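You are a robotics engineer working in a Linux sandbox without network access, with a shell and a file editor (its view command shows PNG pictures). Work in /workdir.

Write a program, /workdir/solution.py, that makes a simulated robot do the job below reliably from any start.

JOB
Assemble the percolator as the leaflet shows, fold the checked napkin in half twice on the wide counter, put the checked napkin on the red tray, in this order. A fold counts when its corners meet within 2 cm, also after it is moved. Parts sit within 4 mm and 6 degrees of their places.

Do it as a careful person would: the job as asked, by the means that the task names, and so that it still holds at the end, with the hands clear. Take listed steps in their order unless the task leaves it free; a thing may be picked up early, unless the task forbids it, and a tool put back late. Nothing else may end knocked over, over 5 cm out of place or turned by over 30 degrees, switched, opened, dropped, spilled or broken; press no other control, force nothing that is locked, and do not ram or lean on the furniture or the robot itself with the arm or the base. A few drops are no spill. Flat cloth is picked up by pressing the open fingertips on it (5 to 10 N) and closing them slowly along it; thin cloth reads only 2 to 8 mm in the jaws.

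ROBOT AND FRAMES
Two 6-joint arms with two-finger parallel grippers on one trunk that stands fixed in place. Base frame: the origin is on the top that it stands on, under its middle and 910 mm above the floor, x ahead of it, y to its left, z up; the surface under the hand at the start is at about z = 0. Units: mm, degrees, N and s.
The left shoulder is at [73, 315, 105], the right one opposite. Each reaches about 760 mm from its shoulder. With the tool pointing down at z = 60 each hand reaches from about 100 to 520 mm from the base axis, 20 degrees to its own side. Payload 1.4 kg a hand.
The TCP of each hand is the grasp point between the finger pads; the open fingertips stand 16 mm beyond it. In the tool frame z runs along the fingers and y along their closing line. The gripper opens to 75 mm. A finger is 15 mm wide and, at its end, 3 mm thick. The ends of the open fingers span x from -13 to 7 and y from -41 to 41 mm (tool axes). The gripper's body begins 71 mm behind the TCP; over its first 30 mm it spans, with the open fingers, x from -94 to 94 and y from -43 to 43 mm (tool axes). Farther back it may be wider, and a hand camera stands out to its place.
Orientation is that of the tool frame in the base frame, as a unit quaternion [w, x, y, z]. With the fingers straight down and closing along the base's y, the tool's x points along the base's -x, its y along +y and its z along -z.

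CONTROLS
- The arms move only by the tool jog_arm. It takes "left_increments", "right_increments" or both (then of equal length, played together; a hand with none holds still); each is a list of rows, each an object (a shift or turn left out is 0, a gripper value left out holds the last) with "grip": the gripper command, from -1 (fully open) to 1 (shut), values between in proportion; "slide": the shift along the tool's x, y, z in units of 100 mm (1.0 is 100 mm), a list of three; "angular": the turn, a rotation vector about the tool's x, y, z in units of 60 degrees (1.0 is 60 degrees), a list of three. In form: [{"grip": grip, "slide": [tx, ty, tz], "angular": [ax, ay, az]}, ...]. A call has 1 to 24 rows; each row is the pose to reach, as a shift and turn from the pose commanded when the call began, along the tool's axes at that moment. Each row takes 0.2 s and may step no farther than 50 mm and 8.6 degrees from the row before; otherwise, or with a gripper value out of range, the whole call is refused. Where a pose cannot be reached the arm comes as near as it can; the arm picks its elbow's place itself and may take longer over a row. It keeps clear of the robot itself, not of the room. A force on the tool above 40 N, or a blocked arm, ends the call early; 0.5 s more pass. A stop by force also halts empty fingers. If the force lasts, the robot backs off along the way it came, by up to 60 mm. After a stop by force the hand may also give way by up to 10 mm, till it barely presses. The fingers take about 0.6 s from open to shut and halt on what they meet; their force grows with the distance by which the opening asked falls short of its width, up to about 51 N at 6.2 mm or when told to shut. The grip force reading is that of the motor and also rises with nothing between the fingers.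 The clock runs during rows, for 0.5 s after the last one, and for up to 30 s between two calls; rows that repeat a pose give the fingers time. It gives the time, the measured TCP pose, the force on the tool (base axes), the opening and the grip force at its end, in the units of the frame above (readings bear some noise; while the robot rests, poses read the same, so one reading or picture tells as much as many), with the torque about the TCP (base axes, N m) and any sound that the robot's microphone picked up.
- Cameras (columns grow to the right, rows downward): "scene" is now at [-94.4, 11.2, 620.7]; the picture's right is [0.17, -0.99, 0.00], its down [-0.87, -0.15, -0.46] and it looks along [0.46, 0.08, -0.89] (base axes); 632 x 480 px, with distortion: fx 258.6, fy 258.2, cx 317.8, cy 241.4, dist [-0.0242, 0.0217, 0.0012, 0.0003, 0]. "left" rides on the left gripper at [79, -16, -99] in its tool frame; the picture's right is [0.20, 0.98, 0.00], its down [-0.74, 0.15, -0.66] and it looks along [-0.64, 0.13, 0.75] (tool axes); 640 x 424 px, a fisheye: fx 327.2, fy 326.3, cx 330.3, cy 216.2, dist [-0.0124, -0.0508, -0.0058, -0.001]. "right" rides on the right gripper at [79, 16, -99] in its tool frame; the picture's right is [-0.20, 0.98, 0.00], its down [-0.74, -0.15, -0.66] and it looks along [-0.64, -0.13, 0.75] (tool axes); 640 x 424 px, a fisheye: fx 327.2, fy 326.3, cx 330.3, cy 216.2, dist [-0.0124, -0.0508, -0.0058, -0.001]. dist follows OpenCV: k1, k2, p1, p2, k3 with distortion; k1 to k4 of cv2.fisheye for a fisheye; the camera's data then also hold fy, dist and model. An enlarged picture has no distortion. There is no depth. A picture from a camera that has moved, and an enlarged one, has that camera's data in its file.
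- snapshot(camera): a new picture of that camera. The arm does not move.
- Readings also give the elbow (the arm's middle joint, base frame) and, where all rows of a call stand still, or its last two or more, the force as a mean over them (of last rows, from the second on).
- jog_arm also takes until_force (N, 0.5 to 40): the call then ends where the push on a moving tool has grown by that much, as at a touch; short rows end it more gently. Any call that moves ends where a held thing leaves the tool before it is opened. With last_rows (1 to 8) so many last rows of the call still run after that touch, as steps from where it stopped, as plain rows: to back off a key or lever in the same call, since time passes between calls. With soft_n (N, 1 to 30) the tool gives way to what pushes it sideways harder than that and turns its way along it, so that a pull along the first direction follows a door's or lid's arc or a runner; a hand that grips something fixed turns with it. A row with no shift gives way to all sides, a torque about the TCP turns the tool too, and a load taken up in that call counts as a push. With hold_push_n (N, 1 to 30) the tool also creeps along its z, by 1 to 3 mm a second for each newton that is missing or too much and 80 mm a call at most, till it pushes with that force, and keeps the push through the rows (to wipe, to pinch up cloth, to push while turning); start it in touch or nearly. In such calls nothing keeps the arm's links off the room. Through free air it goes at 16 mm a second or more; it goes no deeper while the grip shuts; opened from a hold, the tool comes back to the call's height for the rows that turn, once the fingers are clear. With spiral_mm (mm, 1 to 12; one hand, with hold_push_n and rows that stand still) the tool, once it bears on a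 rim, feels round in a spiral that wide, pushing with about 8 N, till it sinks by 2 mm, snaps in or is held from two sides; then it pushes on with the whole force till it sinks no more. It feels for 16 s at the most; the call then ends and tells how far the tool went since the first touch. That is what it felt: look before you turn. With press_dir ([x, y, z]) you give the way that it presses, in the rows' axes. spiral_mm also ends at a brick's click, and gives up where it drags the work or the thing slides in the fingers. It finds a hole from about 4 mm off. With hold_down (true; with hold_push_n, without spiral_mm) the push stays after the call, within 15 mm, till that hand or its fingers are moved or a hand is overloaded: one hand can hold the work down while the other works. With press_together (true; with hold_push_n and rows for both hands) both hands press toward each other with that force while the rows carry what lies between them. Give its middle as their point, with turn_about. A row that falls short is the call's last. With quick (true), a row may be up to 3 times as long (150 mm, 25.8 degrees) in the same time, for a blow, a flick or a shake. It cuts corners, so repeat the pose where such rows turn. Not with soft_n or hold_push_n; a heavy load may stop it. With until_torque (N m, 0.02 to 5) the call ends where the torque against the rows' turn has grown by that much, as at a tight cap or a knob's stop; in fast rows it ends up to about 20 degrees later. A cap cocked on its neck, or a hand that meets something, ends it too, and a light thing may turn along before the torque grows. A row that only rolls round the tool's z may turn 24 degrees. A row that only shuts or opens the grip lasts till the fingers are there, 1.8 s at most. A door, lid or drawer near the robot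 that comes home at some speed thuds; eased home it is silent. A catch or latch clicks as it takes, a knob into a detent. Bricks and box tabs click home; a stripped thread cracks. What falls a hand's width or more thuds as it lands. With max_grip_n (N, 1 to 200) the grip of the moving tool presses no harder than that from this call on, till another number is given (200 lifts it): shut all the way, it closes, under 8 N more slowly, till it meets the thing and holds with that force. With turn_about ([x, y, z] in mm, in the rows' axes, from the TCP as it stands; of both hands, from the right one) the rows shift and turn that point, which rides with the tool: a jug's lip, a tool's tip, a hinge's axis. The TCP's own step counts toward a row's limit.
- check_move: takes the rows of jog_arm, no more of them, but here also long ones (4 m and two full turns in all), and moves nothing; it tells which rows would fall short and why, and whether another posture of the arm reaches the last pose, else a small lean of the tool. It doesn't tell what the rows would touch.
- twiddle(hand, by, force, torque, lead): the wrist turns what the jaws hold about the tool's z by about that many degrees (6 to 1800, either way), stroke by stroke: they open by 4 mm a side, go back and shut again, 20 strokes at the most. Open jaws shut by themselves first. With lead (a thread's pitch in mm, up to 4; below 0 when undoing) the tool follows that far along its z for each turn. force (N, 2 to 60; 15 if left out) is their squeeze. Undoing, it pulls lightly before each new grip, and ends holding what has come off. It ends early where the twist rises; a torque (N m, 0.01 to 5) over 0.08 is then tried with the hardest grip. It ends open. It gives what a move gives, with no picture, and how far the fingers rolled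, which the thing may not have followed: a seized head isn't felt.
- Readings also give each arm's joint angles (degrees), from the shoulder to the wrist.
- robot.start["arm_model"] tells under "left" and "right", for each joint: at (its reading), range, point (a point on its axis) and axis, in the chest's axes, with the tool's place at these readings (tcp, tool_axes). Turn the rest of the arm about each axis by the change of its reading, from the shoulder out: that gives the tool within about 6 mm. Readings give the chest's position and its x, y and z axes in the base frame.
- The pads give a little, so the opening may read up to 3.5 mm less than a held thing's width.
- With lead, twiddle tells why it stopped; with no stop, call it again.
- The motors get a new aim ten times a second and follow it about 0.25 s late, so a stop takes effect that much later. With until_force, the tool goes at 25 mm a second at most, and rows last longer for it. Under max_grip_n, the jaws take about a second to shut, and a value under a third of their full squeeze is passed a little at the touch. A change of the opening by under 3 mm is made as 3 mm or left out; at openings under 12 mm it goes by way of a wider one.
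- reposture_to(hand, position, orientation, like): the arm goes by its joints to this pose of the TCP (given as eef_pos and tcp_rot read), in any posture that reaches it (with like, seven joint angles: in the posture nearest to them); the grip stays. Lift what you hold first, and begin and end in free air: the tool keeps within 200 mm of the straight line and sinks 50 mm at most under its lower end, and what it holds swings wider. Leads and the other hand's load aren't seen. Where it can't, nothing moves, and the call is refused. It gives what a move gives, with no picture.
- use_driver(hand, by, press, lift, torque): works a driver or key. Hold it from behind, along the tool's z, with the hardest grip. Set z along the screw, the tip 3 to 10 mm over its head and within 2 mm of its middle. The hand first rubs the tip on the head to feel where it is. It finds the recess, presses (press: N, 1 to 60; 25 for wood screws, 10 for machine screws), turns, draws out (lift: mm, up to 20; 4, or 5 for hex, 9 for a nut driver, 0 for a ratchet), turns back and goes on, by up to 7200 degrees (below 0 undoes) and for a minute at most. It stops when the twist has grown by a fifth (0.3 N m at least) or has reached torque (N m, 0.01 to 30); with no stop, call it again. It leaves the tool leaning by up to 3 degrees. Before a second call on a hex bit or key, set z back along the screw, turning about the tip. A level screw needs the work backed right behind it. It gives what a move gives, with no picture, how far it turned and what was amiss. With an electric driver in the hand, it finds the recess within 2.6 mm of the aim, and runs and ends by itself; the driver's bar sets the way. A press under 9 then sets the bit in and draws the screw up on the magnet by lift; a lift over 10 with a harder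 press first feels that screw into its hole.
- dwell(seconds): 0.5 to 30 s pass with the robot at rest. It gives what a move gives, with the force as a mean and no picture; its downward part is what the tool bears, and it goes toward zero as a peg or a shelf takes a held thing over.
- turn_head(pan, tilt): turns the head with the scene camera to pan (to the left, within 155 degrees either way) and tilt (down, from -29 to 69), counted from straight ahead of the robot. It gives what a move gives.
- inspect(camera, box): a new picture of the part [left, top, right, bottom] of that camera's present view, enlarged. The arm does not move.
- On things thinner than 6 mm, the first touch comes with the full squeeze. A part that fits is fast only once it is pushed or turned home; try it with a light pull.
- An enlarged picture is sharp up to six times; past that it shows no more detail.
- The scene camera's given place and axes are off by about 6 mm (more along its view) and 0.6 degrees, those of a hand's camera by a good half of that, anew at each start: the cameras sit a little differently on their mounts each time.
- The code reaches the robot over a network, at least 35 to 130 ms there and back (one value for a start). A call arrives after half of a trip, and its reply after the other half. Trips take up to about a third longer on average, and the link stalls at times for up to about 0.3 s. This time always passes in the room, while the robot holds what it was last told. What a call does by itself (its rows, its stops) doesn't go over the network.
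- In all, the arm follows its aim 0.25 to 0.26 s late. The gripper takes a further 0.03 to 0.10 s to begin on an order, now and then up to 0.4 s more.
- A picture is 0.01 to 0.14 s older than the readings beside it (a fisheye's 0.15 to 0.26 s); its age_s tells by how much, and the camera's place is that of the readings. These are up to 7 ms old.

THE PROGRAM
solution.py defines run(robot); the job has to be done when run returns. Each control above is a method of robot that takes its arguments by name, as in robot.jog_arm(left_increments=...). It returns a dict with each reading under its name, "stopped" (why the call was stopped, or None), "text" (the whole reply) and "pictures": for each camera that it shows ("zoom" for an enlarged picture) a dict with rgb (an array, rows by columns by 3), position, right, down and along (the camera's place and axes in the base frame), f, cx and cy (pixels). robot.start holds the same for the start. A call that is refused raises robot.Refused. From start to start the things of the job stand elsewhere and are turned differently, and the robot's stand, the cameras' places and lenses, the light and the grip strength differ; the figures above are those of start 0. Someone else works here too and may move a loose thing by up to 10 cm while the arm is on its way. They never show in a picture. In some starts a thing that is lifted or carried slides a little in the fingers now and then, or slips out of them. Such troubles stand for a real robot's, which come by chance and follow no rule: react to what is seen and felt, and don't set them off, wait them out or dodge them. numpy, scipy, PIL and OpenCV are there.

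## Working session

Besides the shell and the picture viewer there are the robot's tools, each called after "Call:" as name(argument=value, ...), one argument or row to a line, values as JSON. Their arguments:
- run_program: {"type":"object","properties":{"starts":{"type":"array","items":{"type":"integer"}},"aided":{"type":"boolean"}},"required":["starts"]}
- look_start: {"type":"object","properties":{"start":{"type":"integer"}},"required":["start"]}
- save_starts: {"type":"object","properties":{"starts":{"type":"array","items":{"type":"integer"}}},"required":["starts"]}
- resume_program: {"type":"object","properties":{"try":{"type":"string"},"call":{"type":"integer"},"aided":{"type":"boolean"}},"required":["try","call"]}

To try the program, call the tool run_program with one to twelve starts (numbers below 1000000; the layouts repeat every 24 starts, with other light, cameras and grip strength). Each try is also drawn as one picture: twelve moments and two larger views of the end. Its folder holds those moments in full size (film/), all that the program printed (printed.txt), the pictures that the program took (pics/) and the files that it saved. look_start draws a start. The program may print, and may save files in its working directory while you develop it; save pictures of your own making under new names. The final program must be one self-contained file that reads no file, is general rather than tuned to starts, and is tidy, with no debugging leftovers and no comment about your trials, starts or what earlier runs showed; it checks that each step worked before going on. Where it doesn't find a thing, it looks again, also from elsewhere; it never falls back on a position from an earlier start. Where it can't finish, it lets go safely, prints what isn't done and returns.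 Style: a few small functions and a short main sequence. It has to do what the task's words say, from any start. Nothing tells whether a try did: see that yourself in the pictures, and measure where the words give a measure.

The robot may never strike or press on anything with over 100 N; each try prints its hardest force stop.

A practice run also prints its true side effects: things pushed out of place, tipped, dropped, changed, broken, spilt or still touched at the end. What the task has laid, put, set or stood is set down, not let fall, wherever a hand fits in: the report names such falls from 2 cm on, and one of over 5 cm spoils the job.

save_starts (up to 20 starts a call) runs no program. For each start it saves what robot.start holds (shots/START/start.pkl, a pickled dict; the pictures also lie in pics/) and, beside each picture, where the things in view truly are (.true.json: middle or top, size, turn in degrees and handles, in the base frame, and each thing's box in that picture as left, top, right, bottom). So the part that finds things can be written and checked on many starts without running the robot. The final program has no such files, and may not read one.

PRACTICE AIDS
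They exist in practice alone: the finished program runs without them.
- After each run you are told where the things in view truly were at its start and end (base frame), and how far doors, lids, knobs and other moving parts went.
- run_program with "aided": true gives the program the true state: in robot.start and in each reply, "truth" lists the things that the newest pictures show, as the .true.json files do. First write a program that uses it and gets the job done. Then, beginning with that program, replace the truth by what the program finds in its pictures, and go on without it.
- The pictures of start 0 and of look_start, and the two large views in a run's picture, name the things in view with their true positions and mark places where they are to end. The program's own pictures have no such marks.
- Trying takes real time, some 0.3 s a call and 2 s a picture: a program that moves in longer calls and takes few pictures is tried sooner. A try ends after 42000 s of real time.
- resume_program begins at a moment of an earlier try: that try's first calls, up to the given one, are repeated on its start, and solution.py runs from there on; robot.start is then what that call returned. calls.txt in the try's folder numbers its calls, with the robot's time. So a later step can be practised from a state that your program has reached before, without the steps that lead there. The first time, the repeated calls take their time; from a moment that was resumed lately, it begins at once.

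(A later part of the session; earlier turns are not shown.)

```bash
cd /workdir && cat dev/src/b_robot.py dev/src/z_main.py dev/m_lib.py dev/m_k26.py dev/m_k28.py dev/m_k25.py
```

```text
# ---------------------------------------------------------------- the robot

JOINTS = [0, 1, 3, 4, 5, 6]  # the joints that move
DRIFT = np.diag(np.r_[np.full(6, np.radians(0.15)), 2, 2, 2] ** 2)
FINGER = np.array([(x, y, z) for z, xs, ys in ((17.5, (7, -9), (-1, 3.5)), (-45, (8, -60), (-1.5, 20)))
                   for x in xs for y in ys])
FINGER_OUTLINES = [  # (y, z) of the open fingers' edges as the left camera sees them against the tool's plane x = 0
    np.array([(-53.9, -23.2), (-46.9, -4.7), (-44.4, 10.3), (-42.4, 23.3), (-40.9, 24.1),
              (-39.4, 23.3), (-36.7, 10.3), (-34.9, -4.7), (-33.7, -23.2)]),
    np.array([(27, -23.2), (30.7, -4.7), (35, 11.5), (41, 22.8), (43.2, 24.8),
              (44.7, 23.5), (46.7, 11.5), (49.7, -4.7), (57, -21.2)])]
HAND_BALLS = np.array([(-15, 22, -25, 24), (-15, -22, -25, 24), (-25, 30, -85, 30), (-25, -30, -85, 30),
                       (-44, 0, -125, 42), (30, 0, -120, 15), (80, 0, -114, 32)], float)


def read_pose(reply, side):
    w, x, y, z = reply[side + '_tcp_rot']
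    return rigid(Rotation.from_quat([x, y, z, w]).as_matrix(), reply[side + '_eef_pos'])


class Arm:
    """One arm. Its true pose is the read one with joint offsets and a shift that are learnt from pictures."""

    def __init__(self, rig, side):
        start = rig.robot.start
        model, chest = start['arm_model'][side], np.array(start['chest position'])
        self.rig, self.side, self.sign = rig, side, 1 if side == 'left' else -1
        self.zero, self.limits = np.radians(model['at'])[JOINTS], np.radians(model['range'])[JOINTS]
        self.points = np.array(model['point'])[JOINTS] + chest
        self.axes = np.array([unit(model['axis'][j]) for j in JOINTS])
        self.tool = rigid(Rotation.from_matrix(np.array(model['tool_axes']).T).as_matrix(), model['tcp'] + chest)
        self.base = self.points[0] * FLAT
        self.log = []  # dbg
        self.lens = View(start['pictures'][side])
        self.camera = inv(read_pose(start, side)) @ self.lens.pose
        self.offsets, self.bias, self.mount = np.zeros(6), np.zeros(3), np.zeros(3)
        self.cov = np.diag(np.r_[np.radians([1.5, 2, 2, 4, 3, 4]), 8, 8, 3] ** 2)

    def chain(self, q):
        """The tool's pose, its Jacobian and the joints' places at the angles q."""
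        T, axes, points = np.eye(4), [], []
        for axis, point, angle in zip(self.axes, self.points, q - self.zero):
            axes.append(T[:3, :3] @ axis)
            points.append(apply(T, point))
            R = rotvec(axis * angle)
            T = T @ rigid(R, point - R @ point)
        T = T @ self.tool
        return T, np.c_[np.cross(axes, T[:3, 3] - points), axes].T, np.array(points)

    def invert(self, T, q):
        weight = np.array([1, 1, 1, 200, 200, 200])
        for _ in range(40):
            now, J, _ = self.chain(q)
            e, J = gap(now, T) * weight, J * weight[:, None]
            if np.abs(e).max() < 0.05:
                break
            dq = np.linalg.solve(J.T @ J + 25 * np.eye(6), J.T @ e)
            q = q + dq * min(1, 0.4 / np.abs(dq).max())
        return q, np.abs(e).max() < 0.5

    def solve(self, T):
        """The joint readings for the true pose T, and the degrees they have to spare."""
        q, found = self.invert(shift(T, -self.bias), np.radians([self.bearing(T[:3, 3]), 25, 80, 70, 90, 0]))
        q = q - self.offsets
        return q, np.degrees(min(*(q - self.limits[:, 0]), *(self.limits[:, 1] - q))) if found else -99

    def update(self, reply):
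        self.read, self.width = read_pose(reply, self.side), reply[self.side + '_width']
        self.moment = np.array(reply[self.side + '_moment'])
        self.q = self.invert(self.read, np.radians(reply[self.side + '_joint angles'])[JOINTS])[0]

    @property
    def pose(self):
        return shift(self.chain(self.q + self.offsets)[0], self.bias)

    @property
    def tip(self):
        return apply(self.pose, TIP)

    def bearing(self, p):
        return heading(p - self.base)

    def raised(self, T, z):
        """The pose T with its tips at the height z, leaning outward by as much more as the joints need."""
        p = at_height(apply(T, TIP), z)
        for angle in np.arange(0, 90, 2):
            pose = tilted(shift(T, p - apply(T, TIP)), towards(self.bearing(p)), angle)
            if self.solve(pose)[1] > 3:
                return pose
        raise Trouble(f'the {self.side} hand cannot reach {np.round(p)}')

    def swing(self, goal):
        """A path to the goal that curves round the arm's base."""
        ends = [(self.bearing(T[:3, 3]), norm((T[:3, 3] - self.base)[:2]), T[2, 3]) for T in (self.pose, goal)]
        first, last = (about_z(-end[0]) @ T[:3, :3] for end, T in zip(ends, (self.pose, goal)))
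        turn = turn_of(last @ first.T)
        return [rigid(about_z(a) @ rotvec(turn * i / 4) @ first, self.base + r * towards(a) + UP * z)
                for i, (a, r, z) in enumerate(np.linspace(*ends, 5))][1:]

    def clearance(self, T, posts=()):
        """The room (mm) between the hand at T and its own arm or the posts (place, radius, top), and the hand as balls."""
        q, spare = self.solve(T)
        shoulder, elbow, *wrist = self.chain(q)[2][1:5]
        balls, radii = np.vstack([apply(T, HAND_BALLS[:, :3]), wrist]), np.r_[HAND_BALLS[:, 3], 45, 42]
        link = elbow - shoulder
        along = np.clip((balls - shoulder) @ link / (link @ link), 0, 1)
        room = [norm(balls - shoulder - along[:, None] * link) - 36, np.r_[999, 999, balls[2:, 2]]]
        for place, radius, top in (*posts, (self.base, 58, 150)):
            room.append(np.hypot(np.maximum(norm((balls - place)[:, :2]) - radius, 0), np.maximum(balls[:, 2] - top, 0)))
        return min(np.min(room - radii), 3 * spare) if spare > 2 else spare - 100, np.c_[balls, radii]

    def sensitivity(self, p):
        """How the place and turn of the hand at the point p depend on the offsets and the shift."""
        T, J, _ = self.chain(self.q + self.offsets)
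        J[:3] += np.cross(J[3:].T, p - T[:3, 3]).T
        return np.c_[J, np.eye(6, 3)]

    def learn(self, p, error, sigma):
        """Kalman update with the seen error of the hand's place and turn at the point p."""
        H, cov = self.sensitivity(p), self.cov + DRIFT
        gain = cov @ H.T @ np.linalg.inv(H @ cov @ H.T + np.diag(sigma) ** 2)
        step = gain @ error
        self.offsets, self.bias, self.cov = self.offsets + step[:6], self.bias + step[6:], cov - gain @ H @ cov

    def learn_height(self, p, z, sigma):
        self.learn(p, [0, 0, z - p[2], 0, 0, 0], [99, 99, sigma, 1, 1, 1])

    def look(self, points=None):
        """A picture of the hand's camera, enlarged on the points if there are any."""
        robot = self.rig.robot
        self.lens.pose = self.pose @ shift(self.camera, self.mount)
        if points is None:
            view = View(robot.snapshot(camera=self.side)['pictures'][self.side])
        else:
            view = View(robot.inspect(camera=self.side, box=self.lens.box(points))['pictures']['zoom'])
        view.pose = self.pose @ shift(inv(self.read) @ view.pose, self.mount)
        for sign in (-1, 1):
            view.hide(apply(self.pose, (FINGER + [0, self.width / 2, 0]) * [1, sign, 1]))
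        return view

    def find_mount(self):
        """Work out where the camera sits from where it shows the fully open fingers."""
        view, mirror = self.look(), np.array([1, self.sign, 1])
        grid = np.roll(plane((-75, -45), (75, 40), 0, 0.25), 1, -1) * mirror
        image = np.sqrt(np.nan_to_num(sample(view.rgb, view.pixels(apply(self.pose, grid)))))
        gy, gz = np.gradient(cv2.GaussianBlur(image, (0, 0), 1.5), axis=(0, 1))
        eye, rows, values = apply(inv(self.pose), view.eye), [], []
        for outline in FINGER_OUTLINES:
            score = 0
            for a, b in zip(outline, outline[1:]):
                t = unit(b - a)
                edge = np.sqrt(norm(gy * t[1] - gz * t[0])) - 0.5 * np.sqrt(norm(gy * t[0] + gz * t[1]))
                for i, j in np.round((np.linspace(a, b, 10)[1:-1] + [75, 45]) * 4).astype(int):
                    score = score + edge[i - 48:i + 49, j - 48:j + 49]
            seen = np.array(np.unravel_index(cv2.GaussianBlur(score, (0, 0), 1).argmax(), score.shape)) / 4 - 12
            ray = unit(np.r_[0, outline[4] + seen] * mirror - eye)
            rows.append(np.eye(3) - np.outer(ray, ray))
            values.append(rows[-1] @ (np.r_[0, outline[4]] * mirror - eye))
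        A, b = np.vstack(rows), np.concatenate(values)
        move = np.linalg.solve(A.T @ A + 0.0025 * np.eye(3), A.T @ b)
        say('mount', self.side, move, np.abs(A @ move - b).max())  # dbg
        if np.abs(A @ move - b).max() > 0.8:
            return False
        self.mount = self.mount + move
        return True


class Rig:
    """Both arms and the scene camera."""

    def __init__(self, robot):
        self.robot, self.clicked, self.on_cloth = robot, False, False
        self.arms = self.left, self.right = Arm(self, 'left'), Arm(self, 'right')
        self.lens = View(robot.start['pictures']['scene'])
        for arm in self.arms:
            arm.update(robot.start)

    def jog(self, rows, **options):
        """Play the rows, and tell whether all of them ran. Cloth that springs off the pads merely ends the call."""
        try:
            reply = self.robot.jog_arm(**{arm.side + '_increments': r for arm, r in rows.items()}, **options)
        except self.robot.Refused as refusal:
            say('REFUSED', str(refusal)[:200])  # dbg
            raise Trouble(str(refusal))
        for arm in self.arms:
            arm.update(reply)
        self.clicked |= bool(re.search('^heard.*(snap|click)', reply['text'], re.MULTILINE))
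        notes = [l[:230] for l in reply['text'].split('\n') if 'reach' in l or 'leant' in l or l.startswith('heard')]  # dbg
        if reply['stopped'] or notes: say('NOTE', str(reply['stopped'])[:130], notes)  # dbg
        if reply['stopped'] and not (self.on_cloth and 'left the tool' in reply['stopped']):
            raise Trouble(reply['stopped'])
        return not reply['stopped']

    def go(self, paths, step=40, turn=8, width=None, **options):
        """Lead the arms together through their true poses, by at most `step` mm and `turn` degrees a row."""
        arms = list(paths)
        origin = now = [arm.read for arm in arms]
        rows, stages = [], list(zip(*(path if isinstance(path, list) else [path] for path in paths.values())))
        for goals in stages:
            gaps = np.array([gap(T, arm.chain(arm.solve(goal)[0])[0]) for arm, T, goal in zip(arms, now, goals)])
            n = int(max(*norm(gaps[:, :3]) / step, *np.degrees(norm(gaps[:, 3:])) / turn)) + 1
            rows += [[nudge(T, d * (i + 1) / n) for T, d in zip(now, gaps)] for i in range(n)]
            now = rows[-1]
        while rows:
            batch = {arm: [jog_row(inv(origin[k]) @ row[k], width) for row in rows[:24]] for k, arm in enumerate(arms)}
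            if self.jog(batch, **options):
                origin, rows = rows[:24][-1], rows[24:]
            else:
                passed = np.argmin([norm(gap(arms[0].pose, goals[0])) for goals in stages])
                return self.go(dict(zip(arms, map(list, zip(*stages[passed:])))), step, turn, width, **options)

    def settle(self, goals, tolerance=1.5, **options):
        """Go to the goals, and make up for what the soft joints fall short by."""
        self.go(goals, **options)
        for _ in range(2):
            short = {arm: T for arm, T in goals.items()
                     if norm(gap(arm.pose, T) * [1, 1, 1, 100, 100, 100]) > tolerance}
            if short:
                self.go(short)

    def jaws(self, arm, *widths):
        self.jog({arm: [jog_row(np.eye(4), width) for width in widths]})

    def push(self, arm, force, rows, **options):
        """Press straight down with that force for so many rows."""
        self.jog({arm: [jog_row(np.eye(4), None)] * rows}, hold_push_n=force, press_dir=downward(arm), **options)

    def level(self, arms, force):
        """Rock the open, pressing hands till the fingertips of each bear about alike."""
        for arm in list(arms) * 8:
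            axis = unit(np.cross(arm.pose[:3, 1], UP))
            excess = arm.moment @ axis / max(force * arm.width / 2000, 0.2)
            if abs(excess) > 0.4:
                arm.log.append(round(100 * arm.moment @ axis))  # dbg
                goal = tilted(arm.pose, np.cross(UP, axis), np.clip(excess * abs(excess), -0.6, 0.6))
                self.jog({arm: [jog_row(inv(arm.pose) @ goal, None)] * 2},
                         hold_push_n=force, press_dir=downward(arm), hold_down=True)

    def touch(self, arm, z, force=3, rows=5, **options):
        """Lower the fingertips on to a surface at the height z, and learn the hand's height from it."""
        self.push(arm, force, rows, **options)
        corners = apply(arm.pose, lattice((-8, 6), (-arm.width / 2, arm.width / 2), [16]))
        say('  touch', arm.side, corners[:, 2].min() - z)  # dbg
        arm.learn_height(corners[corners[:, 2].argmin()], z, 0.3)

    def rise(self, arm, z):
        """Take the hand straight up to the height z, leaning it as far as that needs."""
        if arm.tip[2] < z:
            self.go({arm: [arm.raised(arm.pose, h) for h in np.linspace(arm.tip[2], z, 4)[1:]]}, step=25)

    def park(self):
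        """Hold the hands high, out of the scene camera's way."""
        goals = {arm: tips_at(arm.base + [280, 0, 375], 0, 70) for arm in self.arms}
        self.go({arm: arm.swing(T) for arm, T in goals.items() if norm(gap(arm.pose, T)[:3]) > 30}, step=45)

    def scene(self, xs, ys, zs=(0,)):
        """An enlarged picture of the scene camera that holds this region."""
        return View(self.robot.inspect(camera='scene', box=self.lens.box(lattice(xs, ys, zs)))['pictures']['zoom'])


def downward(*arms):
    """The way down in the tools' axes."""
    return unit(-sum(arm.pose[2, :3] for arm in arms)).tolist()


def jog_row(T, width):
    row = {'slide': (T[:3, 3] / 100).tolist(), 'angular': (np.degrees(turn_of(T[:3, :3])) / 60).tolist()}
    if width is not None:
        row['grip'] = float(1 - 2 * width / 75)
    return row


# ---------------------------------------------------------------- the job

def run(robot):
    robot = Log(robot)  # dbg
    rig = Rig(robot)
    napkin = Napkin(rig)
    folding = Folding(napkin)
    try:
        warm_up(rig)
        Assembly(rig).run()
        keep(rig)  # dbg
        napkin.look()
        napkin.posts = obstacles(rig)
        rig.on_cloth = True
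        folding.fold((16, 16), 0, 50, 26)
        napkin.look()
        folding.turn()
        keep(rig)  # dbg
        folding.fold((42, 26), 10, 50, 26)
        napkin.look()
        keep(rig)  # dbg
        Delivery(napkin).run()
    except Trouble as trouble:
        QUIET[0] = 0; say('FAILED', trouble)
def nap(rig):
    t = [t for t in rig.robot.truth if t['name'] == 'checked napkin']
    return (np.array(t[0]['own_corners']), {k: v for k, v in t[0].items() if k not in ('name', 'own_corners', 'box')}) if t else (None, None)
def start_no(): return int(os.getcwd().split('start')[-1].split('_')[0])
def variant(): return start_no() // 24
def shot(rig, tag, full=False):
    v = rig.scene((110, 600), (-460, 60)); C, t = nap(rig)
    if tag != 'x': cv2.imwrite(f's{rig.robot.n:03d}_{tag}.jpg', cv2.resize(v.rgb[..., ::-1].astype(np.uint8), (632, 480)))
    if C is not None and tag == 'look': say(tag, str(C.astype(int).tolist()).replace(' ', ''), norm(C - np.roll(C, -1, 0)).round(), norm(C[:2] - C[2:]).round(), 'z', t['top_z'], '#', rig.robot.n)
    return v
def hand(arm, tag):
    cv2.imwrite(f's{arm.rig.robot.n:03d}_{tag}.jpg', arm.look().rgb[..., ::-1].astype(np.uint8))
def keep(rig, *more):
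    pickle.dump(([(a.offsets, a.bias, a.mount, a.cov) for a in rig.arms], dict(rig.robot.start)), open(f'/workdir/dev/cal_{start_no()}.pkl', 'wb'))
    if more: pickle.dump(more[1:], open(f'/workdir/dev/{more[0]}_{start_no()}.pkl', 'wb'))
    pickle.dump(([(a.offsets, a.bias, a.mount, a.cov) for a in rig.arms], more), open(f'/workdir/dev/st/{start_no()}_{rig.robot.t:.1f}.pkl', 'wb'))
def resume(robot):
    cal, start = pickle.load(open(f'/workdir/dev/cal_{start_no()}.pkl', 'rb')); log = Log(robot); now = log.start; log.start = start; rig = Rig(log)
    import glob; fs = glob.glob(f'/workdir/dev/st/{start_no()}_*.pkl'); off = lambda f: abs(float(f[:-4].split('_')[-1]) - now['t'])
    if fs and off(min(fs, key=off)) < 1.5: cal, rig.more = pickle.load(open(min(fs, key=off), 'rb')); say('resumed with stored state')
    for a, c in zip(rig.arms, cal): a.offsets, a.bias, a.mount, a.cov = c; a.update(now)
    return rig
def close(arm, tag):
    v = arm.look(apply(arm.pose, lattice((-30, 50), (-60, 60), (-10, 20)))); cv2.imwrite(f's{arm.rig.robot.n:03d}_{tag}.jpg', cv2.resize(v.rgb[..., ::-1].astype(np.uint8), (632, 480)))
def run_no(): return int(os.path.basename(os.getcwd().split('_start')[0]))
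def report(N):
    C, t = nap(N.rig)
    if C is None: say('look', N.middle[:2].round(), N.sides.round(), '#', N.rig.robot.n); return
    D = norm(C[:, None] - C); f = N.forward; rel = (C - C.mean(0)) @ np.c_[f, np.cross(UP, f)]
    say('look', N.middle[:2].round(), round(heading(f)), N.sides.round(), 'gaps', *[round(d) for d in D[np.triu_indices(4, 1)] if d < 200], str(rel.round().astype(int).tolist()).replace(' ', '') if D.max() < 200 else str(np.round((C[np.argsort(C[:, 2])[::-1]][[0]] * 0 + C[[2, 3] if D[1, 2] < 200 else [1, 3]] - C[[1, 0] if D[1, 2] < 200 else [0, 2]]) @ np.c_[f, np.cross(UP, f)]).astype(int).tolist()).replace(' ', '') * int(np.sort(D[0])[1] < 200), 'z', round(t['top_z']), '#', N.rig.robot.n)
    return C
def setup(robot):
    global LID
    rig = Rig(Log(robot)); warm_up(rig); napkin = Napkin(rig); napkin.look()
    LID, keepit = POT, LID; napkin.posts = obstacles(rig); LID = keepit
    return rig, napkin
def quiet(f, *a):
    QUIET[0] = 1
    try: return f(*a)
    finally: QUIET[0] = 0
def tent(N):
    rig = N.rig; [hand(a, 't') for a in rig.arms]; C = nap(rig)[0]
    if C is None or N.C is None: return
    second = N.sides[1] < 250; pairs = [(rig.right, 3, 2), (rig.right, 0, 1)] if second else [(rig.right, 1, 2), (rig.left, 0, 3)]
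    say('tent', *[f'{norm(C[j] - a.tip):.0f}-{norm(C[i] - a.tip):.0f}' for a, i, j in pairs], 'z', *[round(a.tip[2]) for a in rig.arms], '#', rig.robot.n)
def laid(N):
    rig = N.rig; close(rig.right, 'q'); C = nap(rig)[0]
    if C is not None and N.sides[1] < 250: say('laid', C.mean(0)[:2].round(), str((C - C.mean(0))[:, :2].round().astype(int).tolist()).replace(' ', ''), *[a.tip.round() for a in rig.arms])
def hung(N):
    rig = N.rig
    if N.sides[1] > 250: return
    hand(rig.right, 'h'); C = nap(rig)[0]
    if C is not None: say('hung', str((C - rig.right.tip).round().astype(int).tolist()).replace(' ', ''), round(rig.left.tip[2]))
def posts(rig):
    global LID
    if start_no() in (3, 29, 42): return obstacles(rig)
    LID, keepit = POT, LID; p = obstacles(rig); LID = keepit; return p

def rel(N, tag, *pts):
    rig = N.rig; C = nap(rig)[0]
    if C is None or N.C is None: return
    f = N.forward; M = np.c_[-f, np.cross(UP, f), UP]
    say(tag, str(((C[[0, 3, 1, 2]] - N.C[0]) @ M).round().astype(int).tolist()).replace(' ', ''), *[((p - N.corners[2]) @ M).round().astype(int) for p in pts], '#', rig.robot.n)
FIRST = {}
def lengths(N, lying, f):
    rig = N.rig; m = np.mean(list(lying.values()), 0) + f * 85; v = rig.scene(m[0] + np.array([-130, 130]), m[1] + np.array([-150, 150]))
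    cv2.imwrite(f's{rig.robot.n:03d}_l.jpg', cv2.resize(v.rgb[..., ::-1].astype(np.uint8), (632, 480)))
    N.rim = silhouette(layers(v, plane(m - 150, m + 150, 1, 1))); left = np.cross(UP, f)
    say('len', *[round((N.edge(m + left * a.sign * 50, f) - p) @ f) for a, p in lying.items()], round((N.edge(m, f) - N.edge(m, -f)) @ f))
LOG = []

def ints(v): return str(np.round(v).astype(int).tolist()).replace(' ', '')
def mapped(N): return nap(N.rig)[0] + FIRST['map']
def in_tool(N):
    FIRST['tool'] = apply(inv(N.rig.right.pose), mapped(N)[[0, 3]]); return FIRST['tool']
def track(N, p):
    rig = N.rig
    for arm in rig.arms:
        v = arm.look(); im = np.ascontiguousarray(v.rgb[..., ::-1].astype(np.uint8))
        cv2.circle(im, tuple(int(u) for u in v.pixels(p)), 4, (0, 0, 255), -1)
        cv2.imwrite(f's{rig.robot.n:03d}_{arm.side[0].upper()}.jpg', im)
    if rig.robot.truth:
        C = mapped(N); say('trk', ints(rig.right.tip), 'D', ints(apply(inv(rig.right.pose), C[0])), 'N', ints(C[2][:2]), 'err', ints((p - C[2])[:2]))
def lengths(N, p):
    rig = N.rig; f = N.forward; left = np.cross(UP, f); m = p + f * 85 + left * 80; v = rig.scene(m[0] + np.array([-130, 130]), m[1] + np.array([-150, 150]))
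    cv2.imwrite(f's{rig.robot.n:03d}_l.jpg', cv2.resize(v.rgb[..., ::-1].astype(np.uint8), (632, 480)))
    rim = silhouette(layers(v, plane(m - 150, m + 150, 1, 1)), 0.1) - p
    say('len', *[round(max(rim[np.abs(rim @ left - y) < 22] @ f, default=0)) for y in (22, 80, 140)])

def warp(F, arm, v, crease, end):
    f = F.forward; l = np.cross(UP, f); N = F.corner; u = np.arange(230, -30, -1.); w = np.arange(215, -45, -1.)
    im = np.ascontiguousarray(np.nan_to_num(v.top_down(N + u[:, None, None] * f + w[None, :, None] * l + UP * 2))[..., ::-1].astype(np.uint8))
    for p in (crease, end): cv2.circle(im, (int(215 - (p - N) @ l), int(230 - (p - N) @ f)), 3, (0, 0, 255), -1)
    t = f'{arm.side[0]}{(arm.tip - N) @ f:.0f}/{arm.tip[2]:.0f}:{(crease - end) @ f:.0f}'; LOG.append(t); cv2.putText(im, t, (2, 250), 0, .6, (255, 255, 255), 1)
    cv2.imwrite(f's{F.rig.robot.n:03d}_{arm.side[0].upper()}.jpg', im)
def run(robot):
    if robot.start['t'] > 1: rig = resume(robot); napkin = Napkin(rig); quiet(napkin.look); napkin.posts = posts(rig)
    else: rig, napkin = setup(robot)
    rig.on_cloth = True; F = Folding(napkin)
    def pic(tag): m = napkin.middle; cv2.imwrite(f's999_{tag}.jpg', cv2.resize(rig.scene(m[0] + np.array([-130, 130]), m[1] + np.array([-150, 150])).rgb[..., ::-1].astype(np.uint8), (632, 480)))
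    try:
        if napkin.sides.min() > 250: F.first_fold(); napkin.look()
        if napkin.sides.max() > 250: F.second_fold(); napkin.look(); pic('z')
        keep(rig)
    except Trouble as t: say('FAILED', t)
def run(robot):
    rig = resume(robot); napkin = Napkin(rig); napkin.corners, napkin.C, napkin.posts, first, g = rig.more[1:] if hasattr(rig, 'more') else pickle.load(open(f'/workdir/dev/held_{start_no()}.pkl', 'rb')); FIRST.update(first)
    rig.on_cloth = True; F = Folding(napkin)
    def pic(tag): m = napkin.middle; cv2.imwrite(f's999_{tag}.jpg', cv2.resize(rig.scene(m[0] + np.array([-130, 130]), m[1] + np.array([-150, 150])).rgb[..., ::-1].astype(np.uint8), (632, 480)))
    try: Flip(F, dict(zip(rig.arms[::-1], g))).run(); napkin.look(); pic('z')
    except Trouble as t: say('FAILED', t, *LOG)
def run(robot):
    if robot.start['t'] > 1: rig = resume(robot); napkin = Napkin(rig); quiet(napkin.look); napkin.posts = posts(rig)
    else: rig, napkin = setup(robot)
    rig.on_cloth = True; F = Folding(napkin)
    def pic(tag): m = napkin.middle; cv2.imwrite(f's999_{tag}.jpg', cv2.resize(rig.scene(m[0] + np.array([-130, 130]), m[1] + np.array([-150, 150])).rgb[..., ::-1].astype(np.uint8), (632, 480)))
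    try:
        if napkin.sides.min() > 250: F.first_fold(); napkin.look()
        if napkin.sides.max() > 250: F.second_fold(); napkin.look(); pic('z')
        keep(rig); Delivery(napkin).run(); pic('y')
    except Trouble as t: say('FAILED', t)
```

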